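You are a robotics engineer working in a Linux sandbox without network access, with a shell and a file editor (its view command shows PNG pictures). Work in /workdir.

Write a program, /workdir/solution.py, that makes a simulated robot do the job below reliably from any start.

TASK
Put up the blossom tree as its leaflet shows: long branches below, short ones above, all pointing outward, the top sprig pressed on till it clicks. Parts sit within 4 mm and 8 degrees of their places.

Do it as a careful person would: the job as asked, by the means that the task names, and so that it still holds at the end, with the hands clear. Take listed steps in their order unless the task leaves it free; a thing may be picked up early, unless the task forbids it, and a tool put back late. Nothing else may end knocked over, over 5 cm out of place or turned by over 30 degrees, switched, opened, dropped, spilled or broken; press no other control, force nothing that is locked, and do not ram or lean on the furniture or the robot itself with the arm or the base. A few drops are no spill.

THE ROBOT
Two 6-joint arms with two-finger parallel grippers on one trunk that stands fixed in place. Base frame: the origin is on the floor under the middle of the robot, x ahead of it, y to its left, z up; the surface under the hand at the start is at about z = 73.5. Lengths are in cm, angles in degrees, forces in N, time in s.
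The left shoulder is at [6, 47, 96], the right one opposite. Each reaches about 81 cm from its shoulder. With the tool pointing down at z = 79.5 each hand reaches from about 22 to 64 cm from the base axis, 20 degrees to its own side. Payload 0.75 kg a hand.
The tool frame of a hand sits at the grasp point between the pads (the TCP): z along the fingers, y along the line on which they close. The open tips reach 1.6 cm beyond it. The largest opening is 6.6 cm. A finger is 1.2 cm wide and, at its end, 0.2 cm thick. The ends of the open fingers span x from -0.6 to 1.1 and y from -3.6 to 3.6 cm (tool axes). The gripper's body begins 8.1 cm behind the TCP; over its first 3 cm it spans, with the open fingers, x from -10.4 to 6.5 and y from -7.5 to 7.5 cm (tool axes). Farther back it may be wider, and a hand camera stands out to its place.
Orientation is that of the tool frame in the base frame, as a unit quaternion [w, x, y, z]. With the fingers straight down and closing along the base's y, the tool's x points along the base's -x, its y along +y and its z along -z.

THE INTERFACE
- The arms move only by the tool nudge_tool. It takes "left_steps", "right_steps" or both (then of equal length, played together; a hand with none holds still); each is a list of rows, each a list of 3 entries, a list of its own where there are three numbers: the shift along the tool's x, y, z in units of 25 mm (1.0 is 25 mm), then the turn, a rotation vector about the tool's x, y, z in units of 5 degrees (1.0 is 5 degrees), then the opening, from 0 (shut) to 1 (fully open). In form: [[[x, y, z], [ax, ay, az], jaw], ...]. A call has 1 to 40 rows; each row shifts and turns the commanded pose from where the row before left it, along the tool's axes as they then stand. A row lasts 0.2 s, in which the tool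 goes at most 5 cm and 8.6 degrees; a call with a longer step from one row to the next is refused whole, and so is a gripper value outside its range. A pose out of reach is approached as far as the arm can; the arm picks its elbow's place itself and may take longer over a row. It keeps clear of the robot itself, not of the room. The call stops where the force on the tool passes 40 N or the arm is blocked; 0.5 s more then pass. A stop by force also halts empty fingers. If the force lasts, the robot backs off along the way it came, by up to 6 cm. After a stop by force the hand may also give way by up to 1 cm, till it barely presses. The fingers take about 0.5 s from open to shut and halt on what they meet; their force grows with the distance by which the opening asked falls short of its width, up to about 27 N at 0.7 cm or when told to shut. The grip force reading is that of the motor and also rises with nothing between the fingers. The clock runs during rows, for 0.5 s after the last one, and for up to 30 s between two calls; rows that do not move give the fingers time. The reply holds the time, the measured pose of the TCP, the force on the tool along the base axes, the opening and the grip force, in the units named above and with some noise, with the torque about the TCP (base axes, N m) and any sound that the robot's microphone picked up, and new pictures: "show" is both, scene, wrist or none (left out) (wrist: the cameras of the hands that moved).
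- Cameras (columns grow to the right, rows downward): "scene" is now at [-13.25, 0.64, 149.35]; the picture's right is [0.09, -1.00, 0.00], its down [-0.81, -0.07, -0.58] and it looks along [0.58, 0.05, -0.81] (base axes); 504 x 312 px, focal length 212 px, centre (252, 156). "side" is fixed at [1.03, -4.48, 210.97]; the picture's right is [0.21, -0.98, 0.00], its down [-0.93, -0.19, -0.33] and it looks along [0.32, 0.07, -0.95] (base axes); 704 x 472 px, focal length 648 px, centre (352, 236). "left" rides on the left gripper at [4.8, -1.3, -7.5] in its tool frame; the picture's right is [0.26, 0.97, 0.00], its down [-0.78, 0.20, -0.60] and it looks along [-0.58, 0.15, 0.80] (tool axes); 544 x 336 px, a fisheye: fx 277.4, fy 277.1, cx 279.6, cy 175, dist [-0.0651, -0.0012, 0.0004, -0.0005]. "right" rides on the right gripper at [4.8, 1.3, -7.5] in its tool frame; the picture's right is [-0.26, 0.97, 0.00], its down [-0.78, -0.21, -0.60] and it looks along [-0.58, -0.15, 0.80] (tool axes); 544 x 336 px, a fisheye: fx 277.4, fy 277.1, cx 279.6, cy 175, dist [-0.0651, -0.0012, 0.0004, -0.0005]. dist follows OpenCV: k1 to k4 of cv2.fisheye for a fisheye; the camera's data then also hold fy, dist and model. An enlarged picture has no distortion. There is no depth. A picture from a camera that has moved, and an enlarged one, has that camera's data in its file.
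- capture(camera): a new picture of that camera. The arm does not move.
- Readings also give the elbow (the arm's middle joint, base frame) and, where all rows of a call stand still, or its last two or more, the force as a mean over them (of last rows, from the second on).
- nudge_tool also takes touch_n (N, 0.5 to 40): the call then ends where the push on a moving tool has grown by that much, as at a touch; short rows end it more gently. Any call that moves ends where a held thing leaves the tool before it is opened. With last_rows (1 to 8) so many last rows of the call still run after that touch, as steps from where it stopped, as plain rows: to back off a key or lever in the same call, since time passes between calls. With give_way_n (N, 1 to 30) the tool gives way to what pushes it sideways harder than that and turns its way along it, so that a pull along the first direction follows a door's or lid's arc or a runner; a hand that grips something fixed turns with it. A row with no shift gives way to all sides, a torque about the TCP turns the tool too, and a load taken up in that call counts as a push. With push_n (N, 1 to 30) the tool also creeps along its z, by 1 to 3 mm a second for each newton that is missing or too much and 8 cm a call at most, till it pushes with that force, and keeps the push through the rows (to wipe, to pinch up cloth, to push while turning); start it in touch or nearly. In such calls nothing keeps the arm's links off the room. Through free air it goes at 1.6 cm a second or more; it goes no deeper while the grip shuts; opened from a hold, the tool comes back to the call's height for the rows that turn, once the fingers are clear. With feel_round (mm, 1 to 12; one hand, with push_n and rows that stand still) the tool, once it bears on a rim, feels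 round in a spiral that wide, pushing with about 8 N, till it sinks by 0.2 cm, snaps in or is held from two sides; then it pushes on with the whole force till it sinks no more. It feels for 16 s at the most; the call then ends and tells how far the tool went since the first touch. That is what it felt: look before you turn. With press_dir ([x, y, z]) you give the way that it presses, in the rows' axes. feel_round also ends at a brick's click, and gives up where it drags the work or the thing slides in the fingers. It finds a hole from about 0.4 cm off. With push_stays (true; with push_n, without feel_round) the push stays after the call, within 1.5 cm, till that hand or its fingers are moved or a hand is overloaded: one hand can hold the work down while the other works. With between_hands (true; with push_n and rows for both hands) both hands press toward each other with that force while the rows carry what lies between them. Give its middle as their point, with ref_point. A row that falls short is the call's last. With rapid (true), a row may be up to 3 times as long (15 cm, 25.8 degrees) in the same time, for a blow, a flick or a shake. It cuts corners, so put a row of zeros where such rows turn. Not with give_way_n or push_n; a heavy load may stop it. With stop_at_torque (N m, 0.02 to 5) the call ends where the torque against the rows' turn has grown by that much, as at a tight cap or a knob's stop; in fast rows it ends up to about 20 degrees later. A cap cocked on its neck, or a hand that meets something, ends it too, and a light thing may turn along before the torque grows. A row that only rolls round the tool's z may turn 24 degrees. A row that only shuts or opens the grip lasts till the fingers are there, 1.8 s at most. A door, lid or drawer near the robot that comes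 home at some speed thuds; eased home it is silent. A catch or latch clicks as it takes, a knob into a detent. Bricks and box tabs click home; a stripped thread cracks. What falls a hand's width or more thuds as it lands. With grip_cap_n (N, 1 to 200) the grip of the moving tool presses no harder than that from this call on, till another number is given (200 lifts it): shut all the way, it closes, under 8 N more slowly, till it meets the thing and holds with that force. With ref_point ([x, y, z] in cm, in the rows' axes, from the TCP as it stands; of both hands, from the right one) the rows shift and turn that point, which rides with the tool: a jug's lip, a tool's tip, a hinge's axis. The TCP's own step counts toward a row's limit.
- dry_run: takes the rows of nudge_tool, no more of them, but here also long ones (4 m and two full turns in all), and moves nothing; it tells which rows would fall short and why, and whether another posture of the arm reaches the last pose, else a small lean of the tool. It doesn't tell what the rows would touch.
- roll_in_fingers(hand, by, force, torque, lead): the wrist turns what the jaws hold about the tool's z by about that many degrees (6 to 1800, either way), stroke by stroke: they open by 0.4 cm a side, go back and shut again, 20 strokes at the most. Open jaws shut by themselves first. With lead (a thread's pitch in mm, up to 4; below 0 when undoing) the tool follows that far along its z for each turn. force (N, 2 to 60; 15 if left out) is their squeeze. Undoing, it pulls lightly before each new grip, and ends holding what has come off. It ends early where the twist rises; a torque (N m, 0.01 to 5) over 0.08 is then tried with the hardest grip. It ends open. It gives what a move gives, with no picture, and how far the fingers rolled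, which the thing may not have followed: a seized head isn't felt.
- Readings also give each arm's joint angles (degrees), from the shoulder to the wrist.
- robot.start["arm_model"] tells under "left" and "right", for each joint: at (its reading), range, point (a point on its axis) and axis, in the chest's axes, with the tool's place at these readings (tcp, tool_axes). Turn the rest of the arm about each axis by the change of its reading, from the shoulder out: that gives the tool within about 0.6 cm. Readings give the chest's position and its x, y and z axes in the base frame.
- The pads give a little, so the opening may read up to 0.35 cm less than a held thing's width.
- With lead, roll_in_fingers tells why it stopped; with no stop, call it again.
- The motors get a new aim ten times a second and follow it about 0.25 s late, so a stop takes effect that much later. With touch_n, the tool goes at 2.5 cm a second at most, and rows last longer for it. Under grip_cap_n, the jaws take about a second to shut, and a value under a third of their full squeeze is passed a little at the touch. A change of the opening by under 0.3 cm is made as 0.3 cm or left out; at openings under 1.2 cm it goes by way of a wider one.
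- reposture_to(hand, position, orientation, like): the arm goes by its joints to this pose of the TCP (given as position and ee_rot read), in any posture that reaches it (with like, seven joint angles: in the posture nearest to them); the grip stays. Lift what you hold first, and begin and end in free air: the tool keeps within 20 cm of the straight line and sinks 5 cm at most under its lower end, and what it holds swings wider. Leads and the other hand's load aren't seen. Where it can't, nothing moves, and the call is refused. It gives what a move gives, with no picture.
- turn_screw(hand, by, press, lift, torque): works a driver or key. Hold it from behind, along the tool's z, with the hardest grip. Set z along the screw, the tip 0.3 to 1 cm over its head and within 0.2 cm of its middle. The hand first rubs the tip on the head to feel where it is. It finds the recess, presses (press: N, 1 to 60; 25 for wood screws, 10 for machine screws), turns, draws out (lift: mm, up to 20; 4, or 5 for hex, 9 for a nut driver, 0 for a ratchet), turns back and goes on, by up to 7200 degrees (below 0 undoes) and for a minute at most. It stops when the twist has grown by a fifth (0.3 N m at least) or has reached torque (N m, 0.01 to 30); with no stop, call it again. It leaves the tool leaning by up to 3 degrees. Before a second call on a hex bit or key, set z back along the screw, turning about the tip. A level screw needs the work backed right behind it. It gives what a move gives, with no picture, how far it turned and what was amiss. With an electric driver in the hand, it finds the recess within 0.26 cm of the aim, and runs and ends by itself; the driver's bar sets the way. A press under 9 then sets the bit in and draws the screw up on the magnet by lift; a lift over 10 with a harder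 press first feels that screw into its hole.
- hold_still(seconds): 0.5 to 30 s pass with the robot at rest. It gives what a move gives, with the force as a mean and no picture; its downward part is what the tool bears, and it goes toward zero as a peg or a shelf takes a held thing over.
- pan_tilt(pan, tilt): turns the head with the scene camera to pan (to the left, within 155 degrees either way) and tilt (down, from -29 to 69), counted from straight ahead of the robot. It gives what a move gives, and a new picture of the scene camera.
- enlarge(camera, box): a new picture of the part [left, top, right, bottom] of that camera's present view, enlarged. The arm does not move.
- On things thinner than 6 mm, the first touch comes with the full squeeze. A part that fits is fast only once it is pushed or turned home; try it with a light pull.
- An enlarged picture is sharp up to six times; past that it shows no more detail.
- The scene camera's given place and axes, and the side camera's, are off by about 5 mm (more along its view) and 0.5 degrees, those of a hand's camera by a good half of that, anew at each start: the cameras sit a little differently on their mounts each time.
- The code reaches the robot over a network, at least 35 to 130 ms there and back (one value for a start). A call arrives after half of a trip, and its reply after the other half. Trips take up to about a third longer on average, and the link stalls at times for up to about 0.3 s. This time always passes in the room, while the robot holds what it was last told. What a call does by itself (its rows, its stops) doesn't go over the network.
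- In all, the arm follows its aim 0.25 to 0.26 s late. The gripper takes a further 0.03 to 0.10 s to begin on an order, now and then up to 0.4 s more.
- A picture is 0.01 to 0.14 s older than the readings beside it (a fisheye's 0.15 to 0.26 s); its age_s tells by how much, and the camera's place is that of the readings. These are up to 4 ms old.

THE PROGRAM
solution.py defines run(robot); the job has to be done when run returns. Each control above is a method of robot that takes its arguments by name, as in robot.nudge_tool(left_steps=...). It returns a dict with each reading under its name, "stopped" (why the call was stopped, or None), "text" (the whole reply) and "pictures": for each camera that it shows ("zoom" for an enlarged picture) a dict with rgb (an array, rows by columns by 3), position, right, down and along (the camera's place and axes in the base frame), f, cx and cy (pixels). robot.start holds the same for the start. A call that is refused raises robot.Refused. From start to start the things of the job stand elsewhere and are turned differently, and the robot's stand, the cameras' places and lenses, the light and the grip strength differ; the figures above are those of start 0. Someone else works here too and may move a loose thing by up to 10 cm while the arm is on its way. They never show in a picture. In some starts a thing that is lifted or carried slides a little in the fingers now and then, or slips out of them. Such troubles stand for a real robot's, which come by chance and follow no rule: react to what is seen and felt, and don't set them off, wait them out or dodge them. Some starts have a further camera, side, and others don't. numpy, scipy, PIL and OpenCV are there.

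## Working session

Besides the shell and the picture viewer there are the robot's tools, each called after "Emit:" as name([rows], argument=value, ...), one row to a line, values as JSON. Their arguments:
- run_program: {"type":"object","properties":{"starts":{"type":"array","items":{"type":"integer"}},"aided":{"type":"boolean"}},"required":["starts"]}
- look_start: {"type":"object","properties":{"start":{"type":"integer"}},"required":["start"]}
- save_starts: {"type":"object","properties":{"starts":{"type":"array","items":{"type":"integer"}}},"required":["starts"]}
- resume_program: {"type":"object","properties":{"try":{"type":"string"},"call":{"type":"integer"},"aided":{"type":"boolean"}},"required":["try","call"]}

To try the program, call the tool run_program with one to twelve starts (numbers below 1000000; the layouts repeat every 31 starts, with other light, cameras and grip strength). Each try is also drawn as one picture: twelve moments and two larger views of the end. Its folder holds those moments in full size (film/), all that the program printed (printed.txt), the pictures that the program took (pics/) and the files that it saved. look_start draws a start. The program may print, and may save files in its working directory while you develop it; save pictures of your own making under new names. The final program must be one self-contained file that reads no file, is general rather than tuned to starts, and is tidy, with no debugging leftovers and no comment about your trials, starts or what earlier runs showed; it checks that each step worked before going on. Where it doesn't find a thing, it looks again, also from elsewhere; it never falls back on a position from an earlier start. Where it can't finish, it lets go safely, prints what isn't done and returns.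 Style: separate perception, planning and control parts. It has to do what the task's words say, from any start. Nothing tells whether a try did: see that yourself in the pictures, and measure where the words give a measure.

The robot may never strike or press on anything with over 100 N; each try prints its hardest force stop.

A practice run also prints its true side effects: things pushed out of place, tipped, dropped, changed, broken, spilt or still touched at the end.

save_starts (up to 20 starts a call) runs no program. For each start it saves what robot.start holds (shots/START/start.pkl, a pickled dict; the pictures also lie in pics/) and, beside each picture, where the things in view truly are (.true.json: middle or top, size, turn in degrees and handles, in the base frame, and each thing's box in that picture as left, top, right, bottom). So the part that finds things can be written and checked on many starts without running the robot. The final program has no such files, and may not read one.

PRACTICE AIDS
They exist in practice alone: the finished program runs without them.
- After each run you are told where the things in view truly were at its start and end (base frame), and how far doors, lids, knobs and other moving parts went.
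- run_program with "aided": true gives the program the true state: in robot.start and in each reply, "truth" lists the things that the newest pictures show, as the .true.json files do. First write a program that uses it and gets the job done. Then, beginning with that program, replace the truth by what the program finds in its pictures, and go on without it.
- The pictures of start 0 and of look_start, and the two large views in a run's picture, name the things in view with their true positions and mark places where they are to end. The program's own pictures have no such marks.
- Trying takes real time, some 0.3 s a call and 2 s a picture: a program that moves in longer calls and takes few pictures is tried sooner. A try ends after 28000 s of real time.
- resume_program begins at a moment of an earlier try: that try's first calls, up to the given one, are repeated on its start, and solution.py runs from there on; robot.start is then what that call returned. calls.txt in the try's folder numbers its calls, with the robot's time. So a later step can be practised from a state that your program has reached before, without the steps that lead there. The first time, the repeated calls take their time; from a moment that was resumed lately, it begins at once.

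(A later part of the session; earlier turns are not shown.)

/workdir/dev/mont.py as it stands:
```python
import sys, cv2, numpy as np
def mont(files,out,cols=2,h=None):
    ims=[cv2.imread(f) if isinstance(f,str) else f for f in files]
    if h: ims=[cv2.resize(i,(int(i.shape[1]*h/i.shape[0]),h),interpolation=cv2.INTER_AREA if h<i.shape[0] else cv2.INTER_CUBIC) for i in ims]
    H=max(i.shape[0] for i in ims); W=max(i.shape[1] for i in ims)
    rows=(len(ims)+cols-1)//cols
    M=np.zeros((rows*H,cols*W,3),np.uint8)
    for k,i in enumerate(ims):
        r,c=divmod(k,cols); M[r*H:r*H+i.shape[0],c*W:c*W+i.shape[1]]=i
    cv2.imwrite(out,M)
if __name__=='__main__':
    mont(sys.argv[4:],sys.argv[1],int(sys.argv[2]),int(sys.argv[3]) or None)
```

```bash
cd /workdir && cat src/e_kit.py src/i_grasps.py
```

```text
from d_models import *

TABLE_TOP, BOARD_TOP, BOARD_HALF = 73.5, 74.4, (31.0, 27.5)
TRUNK_PEG, BRANCH_PEG, TRUNK_TOP, PIN_TOP = 2.87, 2.0, 15.5, 16.7
MOSS_TOP, CAP_WIDTH = 4.97, 2.1
SOCKETS = [turn(2, angle) @ shift(radius, 0, top) for angle, radius, top in
           [(45, 5, 8.3), (135, 5, 7.5), (225, 5, 8.5), (315, 5, 7.7), (0, 2.9, 12.7), (110, 2.9, 13.5), (-110, 2.9, 13.1)]]
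HOLDERS = ([(-25.6 + 9.2 * k, 14.5, 1.52, 2.2) for k in range(4)] + [(-24.7 + 8.5 * k, -15.5, 1.52, 2.2) for k in range(3)]
           + [(-23.55, 0, 2.27, 2.9)])
STANDS = upright([(x, y, height, yaw) for x, y, _, height in HOLDERS[:-1] for yaw in (0, 90, 180, 270)])
BLOSSOMS = {
    "long": [(5.7, 0.4, 4.3, 1.0), (5.7, 0.0, 3.6, 1.2), (6.3, 0.8, 5.5, 1.1), (6.4, 0.5, 2.9, 1.1), (6.5, 0.1, 3.9, 1.7), (7.3, -1.3, 4.6, 1.2),
             (7.4, 1.2, 4.0, 1.3), (7.9, 2.2, 4.5, 0.8), (8.4, -0.2, 4.1, 1.2), (8.4, -2.1, 5.7, 0.8), (8.5, 1.2, 3.5, 0.6), (10.3, -0.5, 4.1, 0.8)],
    "short": [(3.6, -1.0, 3.5, 0.8), (3.7, 0.3, 4.5, 1.2), (3.9, 0.7, 5.6, 1.0), (4.2, -0.3, 3.5, 1.1), (4.4, 0.7, 3.5, 1.0), (4.8, -1.5, 4.2, 0.8),
              (5.3, -1.4, 3.8, 0.6), (6.1, 1.1, 3.6, 0.6)],
    "sprig": [(-1.6, 0.0, 5.2, 1.0), (-0.4, -0.3, 5.8, 0.8), (0.1, -0.4, 6.6, 0.7), (0.1, 0.5, 6.5, 0.6), (0.1, 0.2, 4.8, 1.1), (1.9, -0.1, 5.3, 0.9)]}


def blossoms(name):
    return [ball(b[:3], b[3], "bloom") for b in BLOSSOMS[name]]


def pot_model():
    solids = [Solid([square(5.85, 0), square(5.85, 5.39)], "glaze"), Hollow(5.4, 5.399, 5.39 - MOSS_TOP, "moss", shift(z=5.39)),
              Hollow(0.945, 0.82, 0.14, "hole", shift(z=MOSS_TOP))]
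    pieces = [block([0, 0, 2.2], [5.85, 5.85, 2.2], 0.1, "glaze"), block([0, 0, MOSS_TOP - 0.5], [5.4, 5.4, 0.5], 0.1, "moss")]
    pieces += [block(spin(2, a) @ [5.6, 0, 4.7], [0.25, 5.85, 0.7], 0.1, "glaze", spin(2, a)) for a in np.arange(4) * np.pi / 2]
    return Model("pot", solids, pieces, "moss", 0.5)


def trunk_model():
    solids = [Solid([square(0.595, 0), square(0.8, 0.42), square(0.8, TRUNK_PEG)], "peg"),
              Solid([circle(2.3, TRUNK_PEG, 20), circle(2.18, 3.07, 20)], "bark", joined=(1,)),
              Solid([circle(2.1, 3.1), circle(1.5, 4.7)], "bark", traced=False), Solid([circle(1.5, 4.7), circle(1.17, 12)], "bark", traced=False),
              Solid([circle(1.17, 12, 20), circle(1.045, TRUNK_TOP, 20)], "bark", joined=(0,)),
              Solid([circle(0.4, TRUNK_TOP), circle(0.4, 16.38), circle(0.285, PIN_TOP)], "peg", creases=False)]
    pieces = [block([0, 0, 1.45], [0.8, 0.8, 1.45], 0.15, "peg"), rod([0, 0, 4.4], [0, 0, 7], 1.5, "bark"), rod([0, 0, 7], [0, 0, 11], 1.3, "bark"),
              rod([0, 0, 11], [0, 0, 14.4], 1.1, "bark"), rod([0, 0, 15.5], [0, 0, 16.3], 0.4, "peg")]
    pieces += [block([0, 0, 14.9], [0.85, 0.85, 0.6], 0.45, "bark", spin(2, a)) for a in (0, np.pi / 4)]
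    pieces += [rod([0, 0, 3.5], end, 0.55, "bark") for end in circle(1.8, 3.4, 8)]
    for T in SOCKETS:
        root, elbow = np.r_[1.2 * unit(T[:2, 3]), T[2, 3] - 4.0], apply(T, [-0.2, 0, -2.8])
        solids += [Solid([square(0.728, -2.1), square(0.728, 0)], "socket", at=T), Hollow(0.533, 0.415, 0.12, "hole", T),
                   Solid([square(0.728, -2.5), square(0.728, -2.11)], "bark", traced=False, at=T)] + limb([root, elbow], [0.65, 0.55], traced=False)
        pieces += [block(apply(T, [0, 0, -1.1]), [0.73, 0.73, 1.1], 0.1, "socket", T[:3, :3]), rod(root, elbow, 0.62, "bark")]
    return Model("trunk", solids, pieces, "socket", 0.4)


def branch_model(name, bend, end):
    path = [[0.2, 0, 1.61], [bend, 0, 1.81], [end, 0, 2.6]]
    bevel = [(0, 0.295), (0.04, 0.155), (0.155, 0.04), (0.31, 0)]
    rings = bevel + [(2.2 - z, inset) for z, inset in bevel[::-1]]
    solids = [Solid([square(0.28, -BRANCH_PEG), square(0.402, 0.25 - BRANCH_PEG), square(0.402, 0)], "peg"),
              Solid([square(0.7 - inset, z, 0.311 - inset) for z, inset in rings], "bark", creases=False)] + limb(path, [0.536, 0.49, 0.39])
    pieces = [block([0, 0, -0.95], [0.4, 0.4, 1.05], 0.2, "peg"), block([0, 0, 1.1], [0.7, 0.7, 1.1], 0.3, "bark"),
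              rod(path[0], path[1], 0.52, "bark"), rod(path[1], path[2], 0.45, "bark")]
    return Model(name, solids, pieces + blossoms(name), "bloom")


def sprig_model():
    solids = [Solid([circle(1.047, 0, 24), circle(1.047, 2.2, 24), circle(0.42, 3.0, 24)], "bark")]
    pieces = [rod([0, 0, 1.05], [0, 0, 1.8], 1.05, "bark"), rod([0, 0, 2.6], [0, 0, 3.6], 0.4, "bark")]
    pieces += [rod(end * [-1, -1, 1], end, 0.4, "bark") for end in circle(0.65, 0.4, 8)[:4]]
    return Model("sprig", solids, pieces + blossoms("sprig"), "bloom")


def board_model():
    solids = [Solid([square(1, z) * [*BOARD_HALF, 1] for z in (TABLE_TOP - BOARD_TOP, 0)], "board", creases=False)]
    solids += [Solid([square(half, 0), square(half, height)], "holder", at=shift(x, y)) for x, y, half, height in HOLDERS]
    return Model("board", solids, [block([0, 0, -2], [*BOARD_HALF, 2], 0, "board")])


POT, TRUNK, SPRIG, BOARD = pot_model(), trunk_model(), sprig_model(), board_model()
LONG, SHORT = branch_model("long", 2.6, 5.0), branch_model("short", 1.48, 2.75)
BLOCKS = Shape([block([x, y, height / 2], [half, half, height / 2]) for x, y, half, height in HOLDERS])
LEAFLET = Shape([block([14.6, 0, 13], [1.2, 22, 14.5], 0.5, R=spin(1, np.radians(15))), block([24, 0, 13], [7, 22, 14], 0.5)])
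PLACES = [(LONG, T) for T in SOCKETS[:4]] + [(SHORT, T) for T in SOCKETS[4:]] + [(SPRIG, shift(z=TRUNK_TOP))]
TRUNK_SEATS = [turn(2, 90 * k) @ shift(z=2.27) for k in range(4)]
DEPTH = {"trunk": MOSS_TOP - TRUNK_SEATS[0][2, 3], "long": BRANCH_PEG, "short": BRANCH_PEG, "sprig": PIN_TOP - TRUNK_TOP}
TIPS = {"trunk": [0, 0, 0], "long": [0, 0, -BRANCH_PEG], "short": [0, 0, -BRANCH_PEG], "sprig": [0, 0, 0]}
LANDMARKS = {"long": [[0, 0, -1.5], [0, 0, -0.5], [0, 0, 0.6], [0, 0, 1.6], [1.7, 0, 1.7], [3.2, 0, 2.0]],
             "short": [[0, 0, -1.5], [0, 0, -0.5], [0, 0, 0.6], [0, 0, 1.6], [1.6, 0, 1.8]],
             "sprig": [[0, 0, 0.2], [0, 0, 1.2], [0, 0, 2.2]],
             "trunk": [[0, 0, 1.0], [0, 0, 16]] + [T[:3, 3] for T in SOCKETS],
             "pot": np.r_[square(5.6, 5.6), [[0, 0, 5.2]]]}
from h_motion import *

PLAY, BACK = 1.3, 4.5
ROUND, SQUARE, ACROSS = range(0, 180, 15), (0, 90), (0,)


def padded(opening):
    """Balls that fill a hand, with a margin that grows from the fingertips to its body."""
    balls = gripper(opening).balls.copy()
    balls[:, 3] += np.clip(-0.07 * balls[:, 2], 0, 0.5)
    return balls


class Grasp(NamedTuple):
    """A way to hold a thing; a rough one, by the blossoms, only serves to fetch it from a tight spot."""
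    tool: np.ndarray
    width: float
    point: np.ndarray
    site: int = 0
    cost: float = 0.0
    rough: bool = False


def own_gap(model, grasp):
    """How far a part stays from the hand that comes up to it and shuts, where it is not to be touched."""
    part = carry(inv(grasp.tool), model.shape.balls)
    coming = np.concatenate([part + [0, 0, back, 0] for back in (0, 1.5, 3)])
    gap = (gripper(grasp.width + PLAY).distance(coming[:, :3]) - coming[:, 3]).min()
    return gap if grasp.rough or gap < 0 else min(gap, (gripper(grasp.width + 0.5).distance(part[:, :3]) - part[:, 3]).min() + 0.25)


def firm_grasps(sites):
    """Each site has a point, an axis, a width, the azimuths of the closing line, depths for the fingertips and a drawback."""
    for site, (point, axis, width, azimuths, depths, drawback) in enumerate(sites):
        for azimuth, lean, depth in grid(azimuths, range(0, 360, 15), depths):
            G = frame(point, axis, [1, 0.01, 0.01]) @ turn(2, azimuth) @ turn(1, lean) @ shift(z=depth - 1.6)
            yield Grasp(G, width, np.array(point, float), site, drawback + 0.8 * (depths[0] - depth))


def crown_grasps(model):
    """Grasps on the blossoms in which both fingers meet them well inside their pads, and nearly opposite each other."""
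    balls = np.array(BLOSSOMS.get(model.name, []))
    for turns, depth in ((T, depth) for T in all_turns()[::4] for depth in (1.2, 2.4) if len(balls)):
        G = pose(turns[:3, :3], model.heart) @ shift(z=depth - 1.6)
        x, y, z, radius = carry(inv(G), balls).T
        inside = np.minimum(1.6 - z, 0.6 + 0.35 * (1.6 - z) - np.abs(x))
        extents = [side * y + np.sqrt(np.maximum(radius ** 2 - np.minimum(inside, 0) ** 2, 0)) - 9 * (inside < -radius) for side in (1, -1)]
        (i, j), (upper, lower) = np.argmax(extents, 1), np.max(extents, 1)
        skew = np.hypot(x[i] - x[j], z[i] - z[j]) / max(upper + lower, 0.1)
        if min(inside[i], inside[j]) > 0.35 and skew < 0.3 and upper + lower < FULL_OPENING - 0.5:
            G = G @ shift(y=(upper - lower) / 2)
            yield Grasp(G, FULL_OPENING - PLAY, apply(G, [0, 0, 1.6 - depth]), -1, 9 + 25 * skew - 4 * min(inside[i], inside[j], 1), True)


def blindness(model, tool):
    """How much of a part its own blossoms hide from the camera of the hand that comes up to it."""
    eye = apply(tool @ shift(z=-BACK), camera_mount("left")[:3, 3] * [1, 0, 1])
    return 1 - in_sight([(Shape(blossoms(model.name)), np.eye(4))], eye, np.array(LANDMARKS[model.name])).mean() if model is not TRUNK else 0


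class Grasps:
    """All the ways to hold one kind of part: as a list, the firm ones first, and each of their fields as an array."""

    def __init__(self, model, sites):
        self.model, self.each = model, []
        for grasp in (*firm_grasps(sites), *crown_grasps(model)):
            gap = own_gap(model, grasp)
            for tool in (grasp.tool, grasp.tool @ turn(2, 180)) if gap > 0.1 else ():
                self.each.append(grasp._replace(tool=tool, cost=grasp.cost + 2 * max(0.45 - gap, 0) + 2 * blindness(model, tool) ** 2))
        self.tool, self.width, self.point, self.site, self.cost, self.rough = (np.array(column) for column in zip(*self.each))
        self.firm = (~self.rough).sum()

    def apart_from(self, point):
        """Which firm grasps hold the part elsewhere; the sprig's cap is wide enough for two hands."""
        return (np.linalg.norm(self.point[:self.firm] - point, axis=1) > 1.2) | (self.model is SPRIG)

    def beside(self, G, width, wanted):
        """Drawback of each wanted firm grasp while another hand holds the part with G; infinite where the hands would meet."""
        cost, other = np.full(self.firm, np.inf), [(gripper(width + 0.6 * PLAY), G)]
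        wanted = np.flatnonzero(wanted & (self.tool[:self.firm, :3, 2] @ G[:3, 2] < 0.6))
        for own in np.unique(self.width[wanted]):
            rows = wanted[self.width[wanted] == own]
            gap = clearance(other, carry(self.tool[rows], padded(own + PLAY)), 1.0)
            cost[rows] = np.where(gap > 0.3, 2.5 * (1 - gap) ** 2, np.inf)
        return cost

    @cached_property
    def pairs(self):
        """The same for every two firm grasps."""
        later = np.arange(self.firm) > np.arange(self.firm)[:, None]
        cost = np.array([self.beside(grasp.tool, grasp.width, self.apart_from(grasp.point) & own) for grasp, own in zip(self.each, later)], np.float32)
        return np.minimum(cost, cost.T)


@lru_cache(maxsize=None)
def grasps_for(model):
    peg = ([0, 0, -1.3], UP, 0.8, SQUARE, (0.6,), 0.3)
    knob = ([0, 0, 1.3], UP, 1.4, ACROSS, (0.8, 0.4), 0.0)
    sites = {"long": [knob, peg, ([1.7, 0, 1.73], [1, 0, 0.09], 1.04, ROUND, (0.6,), 0.7), ([3.0, 0, 1.94], [1, 0, 0.33], 0.97, ROUND, (0.55,), 1.2)],
             "short": [knob, peg, ([1.65, 0, 1.9], [1, 0, 0.45], 1.0, ROUND, (0.6, 0.35), 0.9)],
             "sprig": [([0, 0, 1.2], UP, CAP_WIDTH, ROUND, (0.9, 0.55), 0.0)],
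             "trunk": [([0, 0, 14.6], UP, 2.15, ROUND, (0.9,), 0.0), ([0, 0, 1.3], UP, 1.6, SQUARE, (0.9,), 1.0)]
             + [(apply(T, [0, 0, -1]), UP, 1.46, (45, 135), (0.8,), 1.5) for T in SOCKETS[:4]]}
    return Grasps(model, sites[model.name])
```

```bash
cd /workdir && ls runs/025_start8/ov | sed -n '/^06[0-9][0-9]/p;/^07[01]/p' | tr '\n' ' '; ls runs/025_start3/ov | sed -n '/^05[0-9][0-9]/p' | tr '\n' ' '; o=runs/025_start8/ov; dev/py dev/mont.py /tmp/m1.jpg 1 440 $o/0629_*.jpg $o/0683_*.jpg $o/0696_sprig.jpg $o/0711_*.jpg
```

```text
0601_sprig.jpg 0609_sprig.jpg 0614_sprig.jpg 0623_sprig.jpg 0629_sprig_trunk.jpg 0633_sprig_trunk.jpg 0637_sprig_trunk.jpg 0651_parts.jpg 0651_pot.jpg 0651_trunk.jpg 0653_sprig.jpg 0658_sprig_trunk.jpg 0662_sprig_trunk.jpg 0671_sprig_trunk.jpg 0675_sprig_trunk.jpg 0679_sprig_trunk.jpg 0683_sprig_trunk.jpg 0696_sprig.jpg 0696_trunk.jpg 0709_parts.jpg 0709_pot.jpg 0709_trunk.jpg 0711_sprig.jpg 0503_parts.jpg 0503_pot.jpg 0503_trunk.jpg 0505_sprig.jpg 0510_sprig.jpg 0519_sprig.jpg 0524_sprig.jpg 0533_sprig.jpg 0539_sprig.jpg 0556_parts.jpg 0556_pot.jpg 0556_trunk.jpg 0558_sprig.jpg 0563_sprig.jpg 0571_sprig.jpg 0577_sprig_trunk.jpg 0581_sprig_trunk.jpg 0590_sprig_trunk.jpg 0594_sprig_trunk.jpg 
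```

View /tmp/m1.jpg

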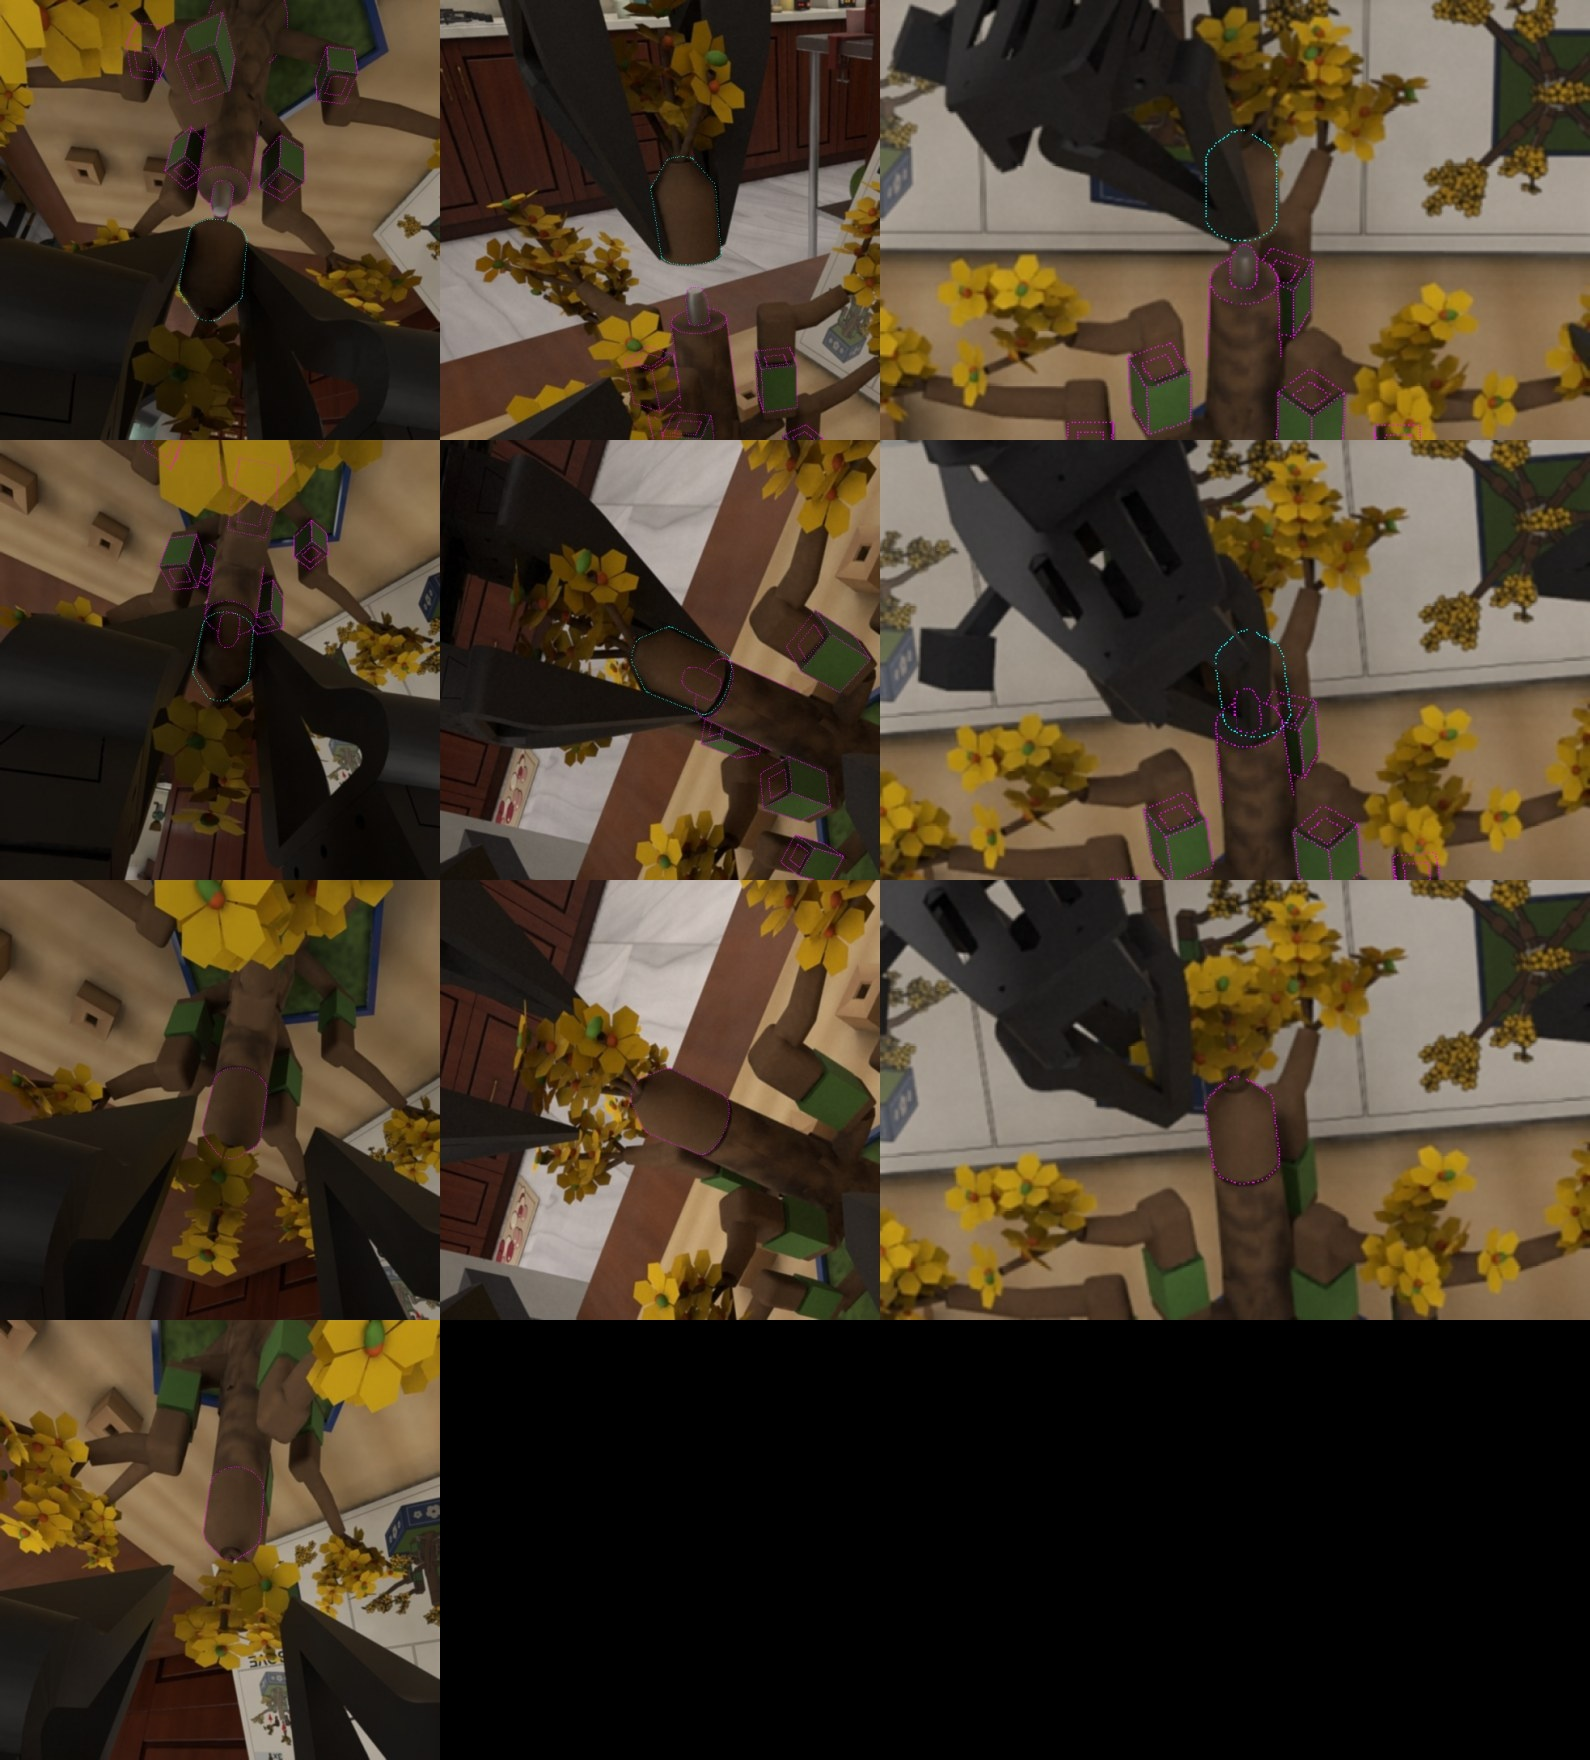

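```bash
cd /workdir && cat src/j_eyes.py
```

```text
from g_world import *

HEAD_PAN, HEAD_TILT, TILE = -3, 50, (105, 65)
GOOD_MATCH, LEAST_SQUASH = 0.55, 0.81
LEAST_EDGE = {"pot": 25, "trunk": 20, "long": 4.5, "short": 4.0, "sprig": 2.5}
STANDING, IN_SEAT = spread([0.15, 0.15, 0.03], [0.3, 0.3, 1]), spread([0.04, 0.04, 0.4], 1.5)


class Eyes:
    """Takes pictures, and finds and follows the things of the kit in them."""

    def __init__(self, robot, room):
        self.robot, self.room = robot, room
        self.lenses = {camera: robot.start["pictures"][camera] for camera in HANDS}
        self.tints = {camera: [] for camera in (*HANDS, "scene")}

    def turn_head(self, pan=0.0, tilt=0.0):
        self.lenses["scene"] = self.robot.pan_tilt(pan=HEAD_PAN + pan, tilt=HEAD_TILT + tilt)["pictures"]["scene"]

    def eye(self, camera):
        lens, room = self.lenses[camera], self.room
        base = room.tool(camera) @ camera_mount(camera) if camera in HANDS else frame(lens["position"], lens["along"], lens["right"])
        return base @ room.belief.value[camera]

    def spots(self, camera, points):
        """Where points lie in the camera's plain picture."""
        lens, X = self.lenses[camera], apply(inv(self.eye(camera)), points)
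        radius = np.hypot(X[:, 0], X[:, 1]) + 1e-9
        angle = np.minimum(np.arctan2(radius, X[:, 2]), 1.4)
        bent = angle * (1 + lens["dist"][0] * angle ** 2 + lens["dist"][1] * angle ** 4) if camera in HANDS else np.tan(angle)
        return [lens["cx"], lens["cy"]] + X[:, :2] * (lens["f"] * bent / radius)[:, None]

    def enlarge(self, camera, box):
        return self.robot.enlarge(camera=camera, box=[int(edge) for edge in box])["pictures"]["zoom"]

    def view(self, camera, picture, distance):
        tint = board_tint(picture["rgb"])
        self.tints[camera] += [] if tint is None else [tint]
        tint = np.median(self.tints[camera] or self.tints["scene"] or [BOARD_TINT], 0)
        return View(picture, camera, tint, distance, dict(self.room.joints), dict(self.room.openings))

    def shoot(self, camera, centre, radius):
        """An enlarged view of a ball of the room, in a list; empty if the camera does not face it."""
        eye, size = self.eye(camera), np.array(self.lenses[camera]["rgb"].shape[1::-1])
        distance = apply(inv(eye), centre)[2]
        if distance < 3:
            return []
        spots = self.spots(camera, apply(frame(centre, centre - eye[:3, 3], eye[:3, 0]), circle(radius, 0)))
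        rim = [60, 0] if camera in HANDS else [0, 0]
        low, high = np.maximum(spots.min(0), rim), np.minimum(spots.max(0), size - rim)
        if (high - low).min() < 20:
            return []
        return [self.view(camera, self.enlarge(camera, np.r_[low, high]), distance)]

    def panorama(self):
        """The whole table in one sharp view, joined from enlarged tiles of the scene camera."""
        spots = self.spots("scene", grid([22, 82], [-48, 40], [74, 84]))
        low, high = np.maximum(spots.min(0), 0), np.minimum(spots.max(0), self.lenses["scene"]["rgb"].shape[1::-1])
        corners = grid(*[np.linspace(a, b - size, int(np.ceil((b - a) / (size - 1)))).astype(int) for a, b, size in zip(low, high, TILE)])
        tiles = [self.enlarge("scene", np.r_[corner, corner + TILE]) for corner in corners]
        centres = np.array([[tile["cx"], tile["cy"]] for tile in tiles])
        centre = centres.max(0)
        size = (centre - centres.min(0) + tiles[0]["rgb"].shape[1::-1]).astype(int)
        rgb = np.zeros((size[1], size[0], 3), np.uint8)
        for tile, offset in zip(tiles, centre - centres):
            cv2.warpAffine(tile["rgb"], np.c_[np.eye(2), offset], size.tolist(), rgb, cv2.INTER_LINEAR, cv2.BORDER_TRANSPARENT)
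        return self.view("scene", {**tiles[0], "rgb": rgb, "cx": centre[0], "cy": centre[1]}, 98)

    def shots(self, views):
        return [(view, self.room.belief.camera(view)) for view in views]

    def fronts(self, view, without):
        """What may stand in front of a thing in this view."""
        return self.room.things(without, view.joints) + self.room.hands(HANDS, view.joints, view.openings)

    def screens(self, views, without):
        return [view.screen(self.fronts(view, without) + [(BLOCKS, self.room.place(self.room.board))], camera) for view, camera in self.shots(views)]

    def best_fit(self, views, guesses, screens, prior=None):
        """Of guesses (model, pose), the one whose edges and colours suit best: score, model, pose, and edge lengths."""
        shots, fits = self.shots(views), []
        for model, T in guesses:
            T, (matched, open_) = snap(model, shots, T, screens)
            score = agreement(model, shots, T[None], 0.15)[0] + 0.5 * matched - 0.15 * open_ + (prior or self.gravity(model))(T[None])[0]
            fits.append((score, model, T, np.array([matched, open_])))
        return max(fits, key=lambda fit: fit[0])

    def near(self, belief, views, body, screens):
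        """The best pose for a body within its doubt."""
        model, T = body.form, belief.place(body, views[-1].joints)
        middle, A = apply(T, model.shape.middle), belief.sway(views[-1], body)
        doubt = A @ belief.cov @ A.T + np.diag(spread(0.06, 0.4) ** 2)
        firmness = np.linalg.inv(doubt)

        def prior(poses):
            d = np.c_[apply(poses, [model.shape.middle])[:, 0] - middle, rotvec(poses[:, :3, :3] @ T[:3, :3].T)]
            return -0.4 * np.sqrt(np.einsum("ni,ij,nj->n", d, firmness, d) + 4)

        fit = self.best_fit(views, [(model, T)], screens, prior)
        if fit[3][0] < 0.78 * fit[3][1]:
            for view, camera in self.shots(views):
                view.uncover()
                view.cover(self.fronts(view, [body]), camera, apply(inv(camera), middle)[2] - 1, -0.05)
            steps = RANDOM.multivariate_normal(np.zeros(6), doubt, 2000) * RANDOM.uniform(0, 2, (2000, 1))
            poses = jiggle(np.repeat(T[None], len(steps), 0), model.shape.middle, steps)
            poses, _ = climb(model, self.shots(views), poses, prior, np.minimum(np.sqrt(np.diag(doubt)), spread(0.5, 9)), 15)
            fit = max(fit, self.best_fit(views, [(model, guess) for guess in poses[:3]], screens, prior), key=lambda fit: fit[0])
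        return fit[2]

    def observe(self, views, *bodies):
        """Refine the poses of bodies from views; returns those that were found where they were thought to be."""
        room = self.room
        if not views:
            return []
        for body in bodies:
            body.form = body.model
            if body.model is SPRIG and body.hand:
                body.form = SPRIG.squeezed(room.belief.value[body][1, :3], min((room.openings[body.hand] + 0.12) / CAP_WIDTH, LEAST_SQUASH))
        screens = {body: self.screens(views, [body]) for body in bodies}
        guesses = {body: self.near(room.belief, views, body, screens[body]) for body in bodies}
        pairs = [(view, body, hides) for body in bodies for view, hides in zip(views, screens[body])]
        while pairs:
            belief, lengths = room.belief.trace(pairs, guesses)
            good = (lengths[:, 0] > 0.35 * lengths[:, 1]) & (lengths[:, 0] > 1)
            for body in bodies:
                own = np.array([pair[1] is body for pair in pairs])
                matched, open_ = lengths[own].sum(0)
                good &= ~own | (matched > max(GOOD_MATCH * open_, LEAST_EDGE[body.model.name]))
            if good.all():
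                room.belief = belief
                break
            pairs = [pair for pair, keep in zip(pairs, good) if keep]
        return [body for body in bodies if any(pair[1] is body for pair in pairs)]

    def track(self, views, doubts):
        """Observe bodies that may each have moved by some doubt, or by much more if need be; True if all were seen."""
        before = self.room.belief
        seen = list(doubts)
        for _ in range(2):
            self.room.belief = before.copy()
            for body, sigma in doubts.items():
                self.room.belief.loosen(body, sigma * (1 if body in seen else 4), body.grasp.point if body.hand else None)
            seen = self.observe(views, *doubts)
            if len(seen) == len(doubts):
                return True
        return False

    def track_in_seat(self, views, body, seat):
        """Observe a part that has been let go in a seat, where only its height is in doubt; True if it was seen there."""
        host = self.room.host(body.model)
        if not self.track(views, {host: STANDING}):
            return False
        self.room.belief.tie(body, host, seat, IN_SEAT)
        return bool(self.observe(views, body))

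    def presence(self, views, body, paint=None):
        """How much of the body (cm2) the colours show where it is thought to be, less what they show to be otherwise."""
        self.clear_known(views, [body])
        return agreement(body.model, self.shots(views), self.room.place(body)[None], 0.15, paint)[0] if views else 0.0

    def check_tree(self, views):
        """Strike off the mounted parts that the colours show to be gone."""
        room = self.room
        for index, seat in list(room.mounted.items()):
            del room.mounted[index]
            part = room.add(PLACES[index][0], room.place(room.trunk) @ seat, IN_SEAT)
            if self.presence(views, part) > -2:
                room.mounted[index] = seat
            room.forget(part)

    def find_board(self, view):
        t, (x, y) = np.linspace(-1, 1, 14), BOARD_HALF
        rim = np.r_[np.c_[np.full(14, -x), y * t], np.c_[25 * t - 6, np.full(14, y)], np.c_[25 * t - 6, np.full(14, -y)]]
        outward = np.repeat([[-1, 0], [0, 1], [0, -1]], 14, 0)
        X = np.r_[np.c_[rim - outward, np.zeros(len(rim))], np.c_[rim + 1.2 * outward, np.full(len(rim), TABLE_TOP - BOARD_TOP)]]
        poses = upright(grid(np.arange(46, 76, 0.7), np.arange(-22, 16, 0.7), [BOARD_TOP], np.arange(-7.5, 8, 1.5)))
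        contrast = view.blurred(view.layer("board") - view.layer("table") - view.layer("bark"), 0.7)
        seen = view.read(contrast[None], 0, view.pixel(apply(inv(self.room.belief.camera(view)) @ poses, X)))
        score = seen[:, :len(rim)].mean(1) - seen[:, len(rim):].mean(1)
        if score.max() > 0.6:
            board, T = self.room.board, poses[score.argmax()]
            self.room.belief.put(board, T, spread([1, 1, 0.02], [0.02, 0.02, 1]))
            self.room.belief, _ = self.room.belief.trace([(view, board, None)], {board: T}, (1, 0.6, 0.3, 0.2))

    def field(self, heights):
        """Points of a grid over the board and the table round it, outside the leaflet."""
        X = grid(np.arange(-37, 22, 0.5), np.arange(-48, 45, 0.5), heights)
        return apply(self.room.place(self.room.board), X[(X[:, 0] < 10) | (np.abs(X[:, 1]) > 21)])

    def resting(self, model, turns, spot, eye):
        """Poses that rest on the board with the model's coloured part where the eye sees the spot."""
        T, balls, heart = turns.copy(), carry(turns, model.shape.balls), apply(turns, [model.heart])[:, 0]
        height = BOARD_TOP - 0.2 - (balls[..., 2] - balls[..., 3]).min(-1) + heart[:, 2]
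        T[:, :3, 3] = eye + (spot - eye) * ((height - eye[2]) / (spot[2] - eye[2]))[:, None] - heart
        return T

    def gravity(self, model):
        def prior(T):
            gap = 0 * T[:, 0, 0] if model is TRUNK and self.room.planted else self.room.floor_gap(model, T)
            return -3 * np.maximum(-gap - 0.3, 0) - 1.5 * np.clip(gap - 0.3, 0, 3)
        return prior

    def clear_known(self, views, without=()):
        for view, camera in self.shots(views):
            view.uncover()
            view.cover(self.fronts(view, without) + [(LEAFLET, self.room.place(self.room.board))], camera)

    def adopt(self, views, body, fit, sigma):
        """Take a fitted pose for the body's, if its edges bear that out."""
        _, _, T, (matched, open_) = fit
        self.room.belief.put(body, T, sigma)
        return matched > GOOD_MATCH * open_ and bool(self.observe(views, body))

    def find_pot(self, views):
        pot, shots = self.room.pot, self.shots(views)
        self.room.forget(pot)
        self.clear_known(views)
        for spot in patches(shots, "moss", self.field([MOSS_TOP]), 3, 2):
            around = np.arange(-3, 3.1, 0.5)
            poses = upright(grid(spot[0] + around, spot[1] + around, [BOARD_TOP], np.arange(-45, 45, 5)))
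            poses, _ = climb(POT, shots, poses, lambda T: 0, spread([0.5, 0.5, 0], [0, 0, 6]), 15)
            fit = self.best_fit(views, [(POT, T) for T in poses[:2]], self.screens(views, [pot]))
            level = upright([[*fit[2][:2, 3], BOARD_TOP, yaw_of(fit[2])]])[0]
            if self.adopt(views, pot, (0, POT, level, fit[3]), spread([0.6, 0.6, 0.03], [0.1, 0.1, 4])):
                return
        self.room.forget(pot)

    def trunk_guesses(self, shots):
        """Likely poses of the trunk, standing or lying, where its sockets show."""
        spots = patches(shots, "socket", self.field([3, 6, 9, 12] if len(shots) > 1 else [8]), 0.7, 7)
        if not spots:
            return []
        spot, around, poses = np.median(spots, 0), np.arange(-4, 4.1, 1), []
        standing, lying = np.array([turn(2, yaw) for yaw in range(0, 360, 8)]), all_turns()[np.abs(all_turns()[:, 2, 2]) < 0.6]
        for turns, offsets in ((standing, around), (lying, around[1::2])):
            resting = self.resting(TRUNK, turns, spot, shots[0][1][:3, 3])
            poses += list(climb(TRUNK, shots, np.concatenate([shift(x, y) @ resting for x, y in grid(offsets, offsets)]), self.gravity(TRUNK))[0][:2])
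        poses = np.array([climb(TRUNK, shots, (T @ turn(2, 90 * k))[None], self.gravity(TRUNK), keep=6)[0][0] for T in poses for k in range(4)])
        return poses[np.argsort(-agreement(TRUNK, shots, poses, 0.15))[:5]]

    def find_trunk(self, views):
        room = self.room
        room.forget(room.trunk)
        for potted in [True] * (room.planted and room.known(room.pot)) + [False]:
            self.clear_known(views)
            poses = room.place(room.pot) @ np.array(TRUNK_SEATS) if potted else self.trunk_guesses(self.shots(views))
            if len(poses):
                fit = self.best_fit(views, [(TRUNK, T) for T in poses], self.screens(views, [room.trunk, "mounted"]))
                if self.adopt(views, room.trunk, fit, spread(0.5, 4)):
                    room.planted = potted
                    return
                room.forget(room.trunk)

    def hanging(self, point, spot):
        """Poses in all orientations with a point of the thing at the spot."""
        poses = all_turns().copy()
        poses[:, :3, 3] = spot - apply(poses, [point])[:, 0]
        return poses

    def blossom_guesses(self, shots, spot):
        """For each kind of part, likely poses with its blossoms at the spot."""
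        guesses, stands = [], self.room.place(self.room.board) @ STANDS
        for model in (LONG, SHORT, SPRIG):
            poses = self.hanging(model.heart, spot) if len(shots) > 1 else self.resting(model, all_turns(), spot, shots[0][1][:3, 3])
            guesses += [(model, T) for T in climb(model, shots, poses, self.gravity(model))[0][:3]]
            if model is not SPRIG:
                score = agreement(model, shots, stands, 0.4) - 99 * (np.linalg.norm(apply(stands, [model.heart])[:, 0] - spot, axis=1) > 8)
                guesses += [(model, stands[score.argmax()])] * int(score.max() > 0)
        return guesses

    def peg_guesses(self, shots, spot):
        poses = self.hanging([0, 0, -BRANCH_PEG / 2], spot)
        return [(model, T) for model in (LONG, SHORT) for T in climb(model, shots, poses, self.gravity(model), spread(0.2, 9))[0][:2]]

    def find_parts(self, views, centre=None, radius=7.5):
        """Find the loose parts that aren't known for sure: all from one far view, or those round a point from close views.

        A part is sure once close views bear its edges out, and for as long as no view's colours speak against it."""
        room, shots, close = self.room, self.shots(views), centre is not None
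        for part in room.loose():
            part.sure = part.sure and self.presence(views, part) > -1
        old = [(part, room.place(part)) for part in room.loose() if not (part.sure or close and norm(room.middle(part) - centre) > radius)]
        X = centre + grid(*[np.arange(-radius, radius, 0.5)] * 3) if close else self.field([2])
        X = X[(np.linalg.norm((X - centre)[:, :2], axis=1) < radius) & (X[:, 2] > TABLE_TOP)] if close else X
        lots, found = [[(part.model, T)] for part, T in old], []
        for part, _ in old:
            room.forget(part)
        for _ in range(2):
            self.clear_known(views)
            lots += [self.blossom_guesses(shots, spot) for spot in patches(shots, "bloom", X, 1.5, 3 if close else 12)]
            lots += [self.peg_guesses(shots, spot) for spot in patches(shots, "peg", X, 0.35, 2 * close)]
            screens = self.screens(views, [])
            for _, model, T, _ in sorted((self.best_fit(views, lot, screens) for lot in lots), key=lambda fit: -fit[0]):
                whole, blossoms = (agreement(model, shots, T[None], 0.15, paint)[0] for paint in (None, "bloom"))
                if whole > 1.5 and blossoms > 0.3 and clearance(room.things(), carry(T, model.shape.balls), 0) > -0.9:
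                    found.append(room.add(model, T, spread(0.4, 6)))
                    for view, camera in shots:
                        view.cover([(model.shape, T)], camera)
            lots = []
        for part, T in old:
            if agreement(part.model, shots, T[None], 0.15)[0] > -1 and clearance(room.things(), carry(T, part.model.shape.balls), 0) > -0.5:
                room.add(part.model, T, spread(0.4, 6))
        for part in found:
            part.sure = close and bool(self.observe(views, part))
```

```bash
cd /workdir && cat src/g_world.py
```

```text
from f_vision import *

SHOT_SLACK, HOME = spread(0.03, 0.1), 0.25
TABLE = Shape([block([0, -40, TABLE_TOP - BOARD_TOP - 5], [36, 90, 5]), block([45, 0, 40], [12, 120, 60])])
ROBOT = Shape([block([-12, 0, 70], [30, 70, 13.5]), block([-10, 0, 110], [12, 18, 40], 2)])


def twists(F, point):
    """How a point moves and turns for each small step of the frame F along and about its own axes."""
    R = F[:3, :3]
    return np.block([[R, np.cross(R.T, point - F[:3, 3]).T], [np.zeros((3, 3)), R]])


class Body:
    """One thing of the kit, lying in the room or held in a hand."""

    def __init__(self, model):
        self.model = self.form = model
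        self.hand, self.grasp, self.sure, self.failures = None, None, False, 0


class Lodging(NamedTuple):
    """A seat that a thing has entered, and how far the thing still stands out of it."""
    index: int
    seat: np.ndarray
    height: float


class Belief:
    """An extended Kalman filter over the joints' offsets, the cameras' mounts and the things' poses."""

    def __init__(self):
        self.value, self.cov = {}, np.zeros((0, 0))
        for hand in HANDS:
            self.put(("joints", hand), np.zeros(6), np.radians([1.5, 1.5, 1.5, 2.5, 2.5, 2.5]))
            self.put(hand, np.eye(4), spread(0.3, 0.4))
        self.put("scene", np.eye(4), spread([0.5, 0.5, 1.0], 0.5))

    def copy(self):
        twin = Belief.__new__(Belief)
        twin.value, twin.cov = dict(self.value), self.cov.copy()
        return twin

    def span(self, key):
        first = 6 * list(self.value).index(key)
        return slice(first, first + 6)

    def put(self, key, value, sigma):
        """Set a part of the state anew; a body's doubt is about its middle, in the axes of the room or of its hand."""
        if key not in self.value:
            self.cov = np.pad(self.cov, (0, 6))
        self.value[key] = value
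        at = self.span(key)
        self.cov[at], self.cov[:, at] = 0, 0
        self.loosen(key, sigma)

    def loosen(self, key, sigma, pivot=None):
        """Add doubt; a body may turn about a point of its own."""
        at, L = self.span(key), np.eye(6)
        if pivot is not None:
            L = twists(pose(p=apply(self.value[key], pivot)), apply(self.value[key], key.model.shape.middle))
        self.cov[at, at] += (L * np.square(sigma)) @ L.T

    def drop(self, key):
        at = self.span(key)
        self.cov = np.delete(np.delete(self.cov, at, 0), at, 1)
        del self.value[key]

    def nudge(self, step):
        for key, s in zip(list(self.value), step.reshape(-1, 6)):
            T = self.value[key]
            if isinstance(key, Body):
                self.value[key] = moved(T, s, apply(T, key.model.shape.middle))
            else:
                self.value[key] = T + s if T.ndim == 1 else T @ pose(rot(s[3:]), s[:3])

    def tool(self, hand, joints):
        return forward(hand, joints[hand] + self.value["joints", hand])

    def camera(self, view):
        base = self.tool(view.camera, view.joints) @ camera_mount(view.camera) if view.camera in HANDS else view.given
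        return base @ self.value[view.camera] @ self.value.get(view, np.eye(4))

    def place(self, body, joints):
        return self.value[body] if body.hand is None else self.tool(body.hand, joints) @ self.value[body]

    def swing(self, body, joints, point):
        """How a point that rides on the body moves and turns in the room with each part of the state."""
        middle, A = apply(self.place(body, joints), body.model.shape.middle), np.zeros((6, len(self.cov)))
        A[:, self.span(body)] = twists(pose(self.tool(body.hand, joints)[:3, :3] if body.hand else None, middle), point)
        if body.hand:
            A[:, self.span(("joints", body.hand))] = jacobian(body.hand, joints[body.hand] + self.value["joints", body.hand], point)
        return A

    def sway(self, view, body):
        """The same for the body's middle as the view's camera sees it."""
        middle = apply(self.place(body, view.joints), body.model.shape.middle)
        A = self.swing(body, view.joints, middle)
        for key in (view.camera, view):
            if key in self.value:
                A[:, self.span(key)] = -twists(self.camera(view), middle)
        if view.camera in HANDS:
            A[:, self.span(("joints", view.camera))] -= jacobian(view.camera, view.joints[view.camera] + self.value["joints", view.camera], middle)
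        return A

    def doubt(self, A):
        """The size, in cm and in degrees, of the error of a pose that changes with the state as A tells."""
        variance = np.diag(A @ self.cov @ A.T)
        return np.sqrt(variance[:3].sum()), np.degrees(np.sqrt(variance[3:].sum()))

    def hand_to(self, body, hand, joints):
        """From now on the body rides in that hand, or rests in the room."""
        T, at = self.place(body, joints), self.span(body)
        middle, F = apply(T, body.model.shape.middle), np.eye(len(self.cov))
        F[at] = self.swing(body, joints, middle)
        if hand:
            tool = self.tool(hand, joints)
            F[at, self.span(("joints", hand))] -= jacobian(hand, joints[hand] + self.value["joints", hand], middle)
            F[at], T = np.kron(np.eye(2), tool[:3, :3].T) @ F[at], inv(tool) @ T
        self.value[body], self.cov, body.hand = T, F @ self.cov @ F.T, hand
        self.loosen(body, spread(0.02, 0.1))

    def tie(self, body, host, seat, sigma):
        """Set a body on a seat of its host, so that it shares the host's doubt."""
        self.value[body], F = self.value[host] @ seat, np.eye(len(self.cov))
        F[self.span(body)] = self.swing(host, None, apply(self.value[body], body.model.shape.middle))
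        self.cov = F @ self.cov @ F.T
        self.loosen(body, sigma, np.zeros(3))

    def trace(self, pairs, guesses, reaches=(0.2, 0.12, 0.08)):
        """Fit outlines for pairs of (view, body, test of what hides it), starting from guessed poses of the bodies.

        Returns the new belief, and for each pair the lengths of edge matched and open to view."""
        new = self.copy()
        views = list(dict.fromkeys(pair[0] for pair in pairs))
        for view in views:
            new.put(view, np.eye(4), SHOT_SLACK)
        prior, total = np.linalg.inv(new.cov), np.zeros(len(new.cov))
        for reach in (None, *reaches):
            marks = [reach and view.edges(body.form, inv(new.camera(view)) @ new.place(body, view.joints), reach, hides) for view, body, hides in pairs]
            for _ in range(3):
                H, g, lengths = prior.copy(), prior @ total, []
                for (view, body, _), mark in zip(pairs, marks):
                    camera, T = new.camera(view), new.place(body, view.joints)
                    if reach:
                        h, slope, length = edge_terms(view, camera, T, body.model, mark, reach)
                        lengths.append(length)
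                    else:
                        goal, middle = camera @ inv(self.camera(view)) @ guesses[body], body.model.shape.middle
                        h = np.diag(spread(0.02, 0.2) ** -2)
                        slope = h @ np.r_[apply(T, middle) - apply(goal, middle), rotvec(T[:3, :3] @ goal[:3, :3].T)]
                    A = new.sway(view, body)
                    H, g = H + A.T @ h @ A, g + A.T @ slope
                step = -np.linalg.solve(H, g)
                new.nudge(step)
                total += step
        new.cov = np.linalg.inv(H)
        for view in views:
            new.drop(view)
        return new, np.array(lengths)


class Room:
    """All that is known: the belief, the things, how far the tree is built, and the arms' latest readings."""

    def __init__(self):
        self.belief, self.joints, self.openings = Belief(), {}, {}
        self.board, self.pot, self.trunk = Body(BOARD), Body(POT), Body(TRUNK)
        self.parts, self.mounted, self.planted, self.clicked = [], {}, False, False

    def known(self, body):
        return body in self.belief.value

    def place(self, body):
        return self.belief.place(body, self.joints)

    def middle(self, body):
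        return apply(self.place(body), body.model.shape.middle)

    def posture(self, hand):
        return self.joints[hand] + self.belief.value["joints", hand]

    def tool(self, hand):
        return forward(hand, self.posture(hand))

    def load(self, hand):
        return next((body for body in [self.trunk] + self.parts if body.hand == hand), None)

    def held(self):
        return self.load("left") or self.load("right")

    def loose(self):
        return [part for part in self.parts if part.hand is None]

    def host(self, model):
        return self.pot if model is TRUNK else self.trunk

    def due(self):
        """The kind of part that the leaflet asks for next; None once the tree stands."""
        return next((model for index, (model, _) in enumerate(PLACES) if index not in self.mounted), None) if self.planted else TRUNK

    def missing(self):
        """The kinds of which fewer have been made out than the tree needs."""
        wanted = [model for index, (model, _) in enumerate(PLACES) if index not in self.mounted]
        lacking = {model for model in wanted if sum(part.sure and part.model is model for part in self.parts) < wanted.count(model)}
        return lacking | {body.model for body in (self.pot, self.trunk) if not self.known(body)}

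    def free_seats(self, model):
        """The seats, by number, that are open to this kind of part, in its host's frame."""
        if model is TRUNK:
            return {} if self.planted else dict(enumerate(TRUNK_SEATS))
        return {index: seat for index, (kind, seat) in enumerate(PLACES) if self.planted and kind is model and index not in self.mounted}

    def lodging(self, body):
        """The free seat in which a thing has been let go, if any."""
        host = self.host(body.model)
        if body.hand is None and self.known(body) and self.known(host):
            T = inv(self.place(host)) @ self.place(body)
            for index, seat in self.free_seats(body.model).items():
                seat = seat @ turn(2, yaw_of(T) * (body.model is SPRIG))
                offset = apply(inv(seat), T[:3, 3])
                if norm(offset[:2]) < 0.5 and -0.6 < offset[2] < DEPTH[body.model.name] and apart(T, seat)[1] < 15:
                    return Lodging(index, seat, offset[2])
        return None

    def book(self):
        """Count the things as done that are known to be home in their seats."""
        for body in [self.trunk] + [part for part in self.parts if part.sure]:
            at = self.lodging(body)
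            if at and at.height < HOME and body is self.trunk:
                self.planted = True
            elif at and at.height < HOME and (self.clicked or body.model is not SPRIG):
                self.mounted[at.index] = at.seat
                self.forget(body)

    def plugged(self, body):
        """Whether a thing's peg stands in a hole: of a holder, of the pot or of the trunk."""
        hosts = [(BLOCKS, self.place(self.board))] + self.things([body, "mounted", *self.parts])
        peg = apply(self.place(body), TIPS[body.model.name] + np.outer([0, 1], UP))
        return clearance(hosts, np.c_[peg, [0, 0]]) < -0.1

    def add(self, model, T, sigma):
        self.parts.append(Body(model))
        self.belief.put(self.parts[-1], T, sigma)
        return self.parts[-1]

    def forget(self, body):
        if self.known(body):
            self.belief.drop(body)
        body.hand, body.sure, self.parts = None, False, [part for part in self.parts if part is not body]

    def things(self, without=(), joints=None):
        """Shapes and poses of the kit."""
        bodies = [body for body in [self.pot, self.trunk] + self.parts if self.known(body) and body not in without]
        things = [(body.model.shape, self.belief.place(body, joints or self.joints)) for body in bodies]
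        if self.known(self.trunk) and "mounted" not in without:
            things += [(PLACES[index][0].shape, self.place(self.trunk) @ seat) for index, seat in self.mounted.items()]
        return things

    def furniture(self, sunk=0.0):
        board = self.place(self.board)
        return [(BOARD.shape, board @ shift(z=-sunk)), (TABLE, board @ shift(z=-sunk)), (BLOCKS, board), (LEAFLET, board), (ROBOT, np.eye(4))]

    def hands(self, hands=HANDS, joints=None, openings=None):
        return [(gripper((openings or self.openings)[hand]), self.belief.tool(hand, joints or self.joints)) for hand in hands]

    def limbs(self, hands=HANDS):
        return self.hands(hands) + [(arm_shape(hand, self.posture(hand)), np.eye(4)) for hand in hands]

    def obstacles(self, hand, without=()):
        return self.things([self.load(hand), *without]) + self.furniture() + self.limbs([OTHER[hand]])

    def floor_gap(self, model, T):
        """Height of the lowest point over the pot, the board or the table, for each pose of a stack."""
        balls = carry(inv(self.place(self.board)) @ T, model.shape.balls)
        floor = np.where((np.abs(balls[..., :2]) < BOARD_HALF).all(-1), 0, TABLE_TOP - BOARD_TOP)
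        if model is not POT and self.known(self.pot):
            floor[(np.abs(apply(inv(self.place(self.pot)) @ T, model.shape.balls[:, :3])[..., :2]) < 5).all(-1)] = MOSS_TOP
        return (balls[..., 2] - balls[..., 3] - floor).min(-1)
```

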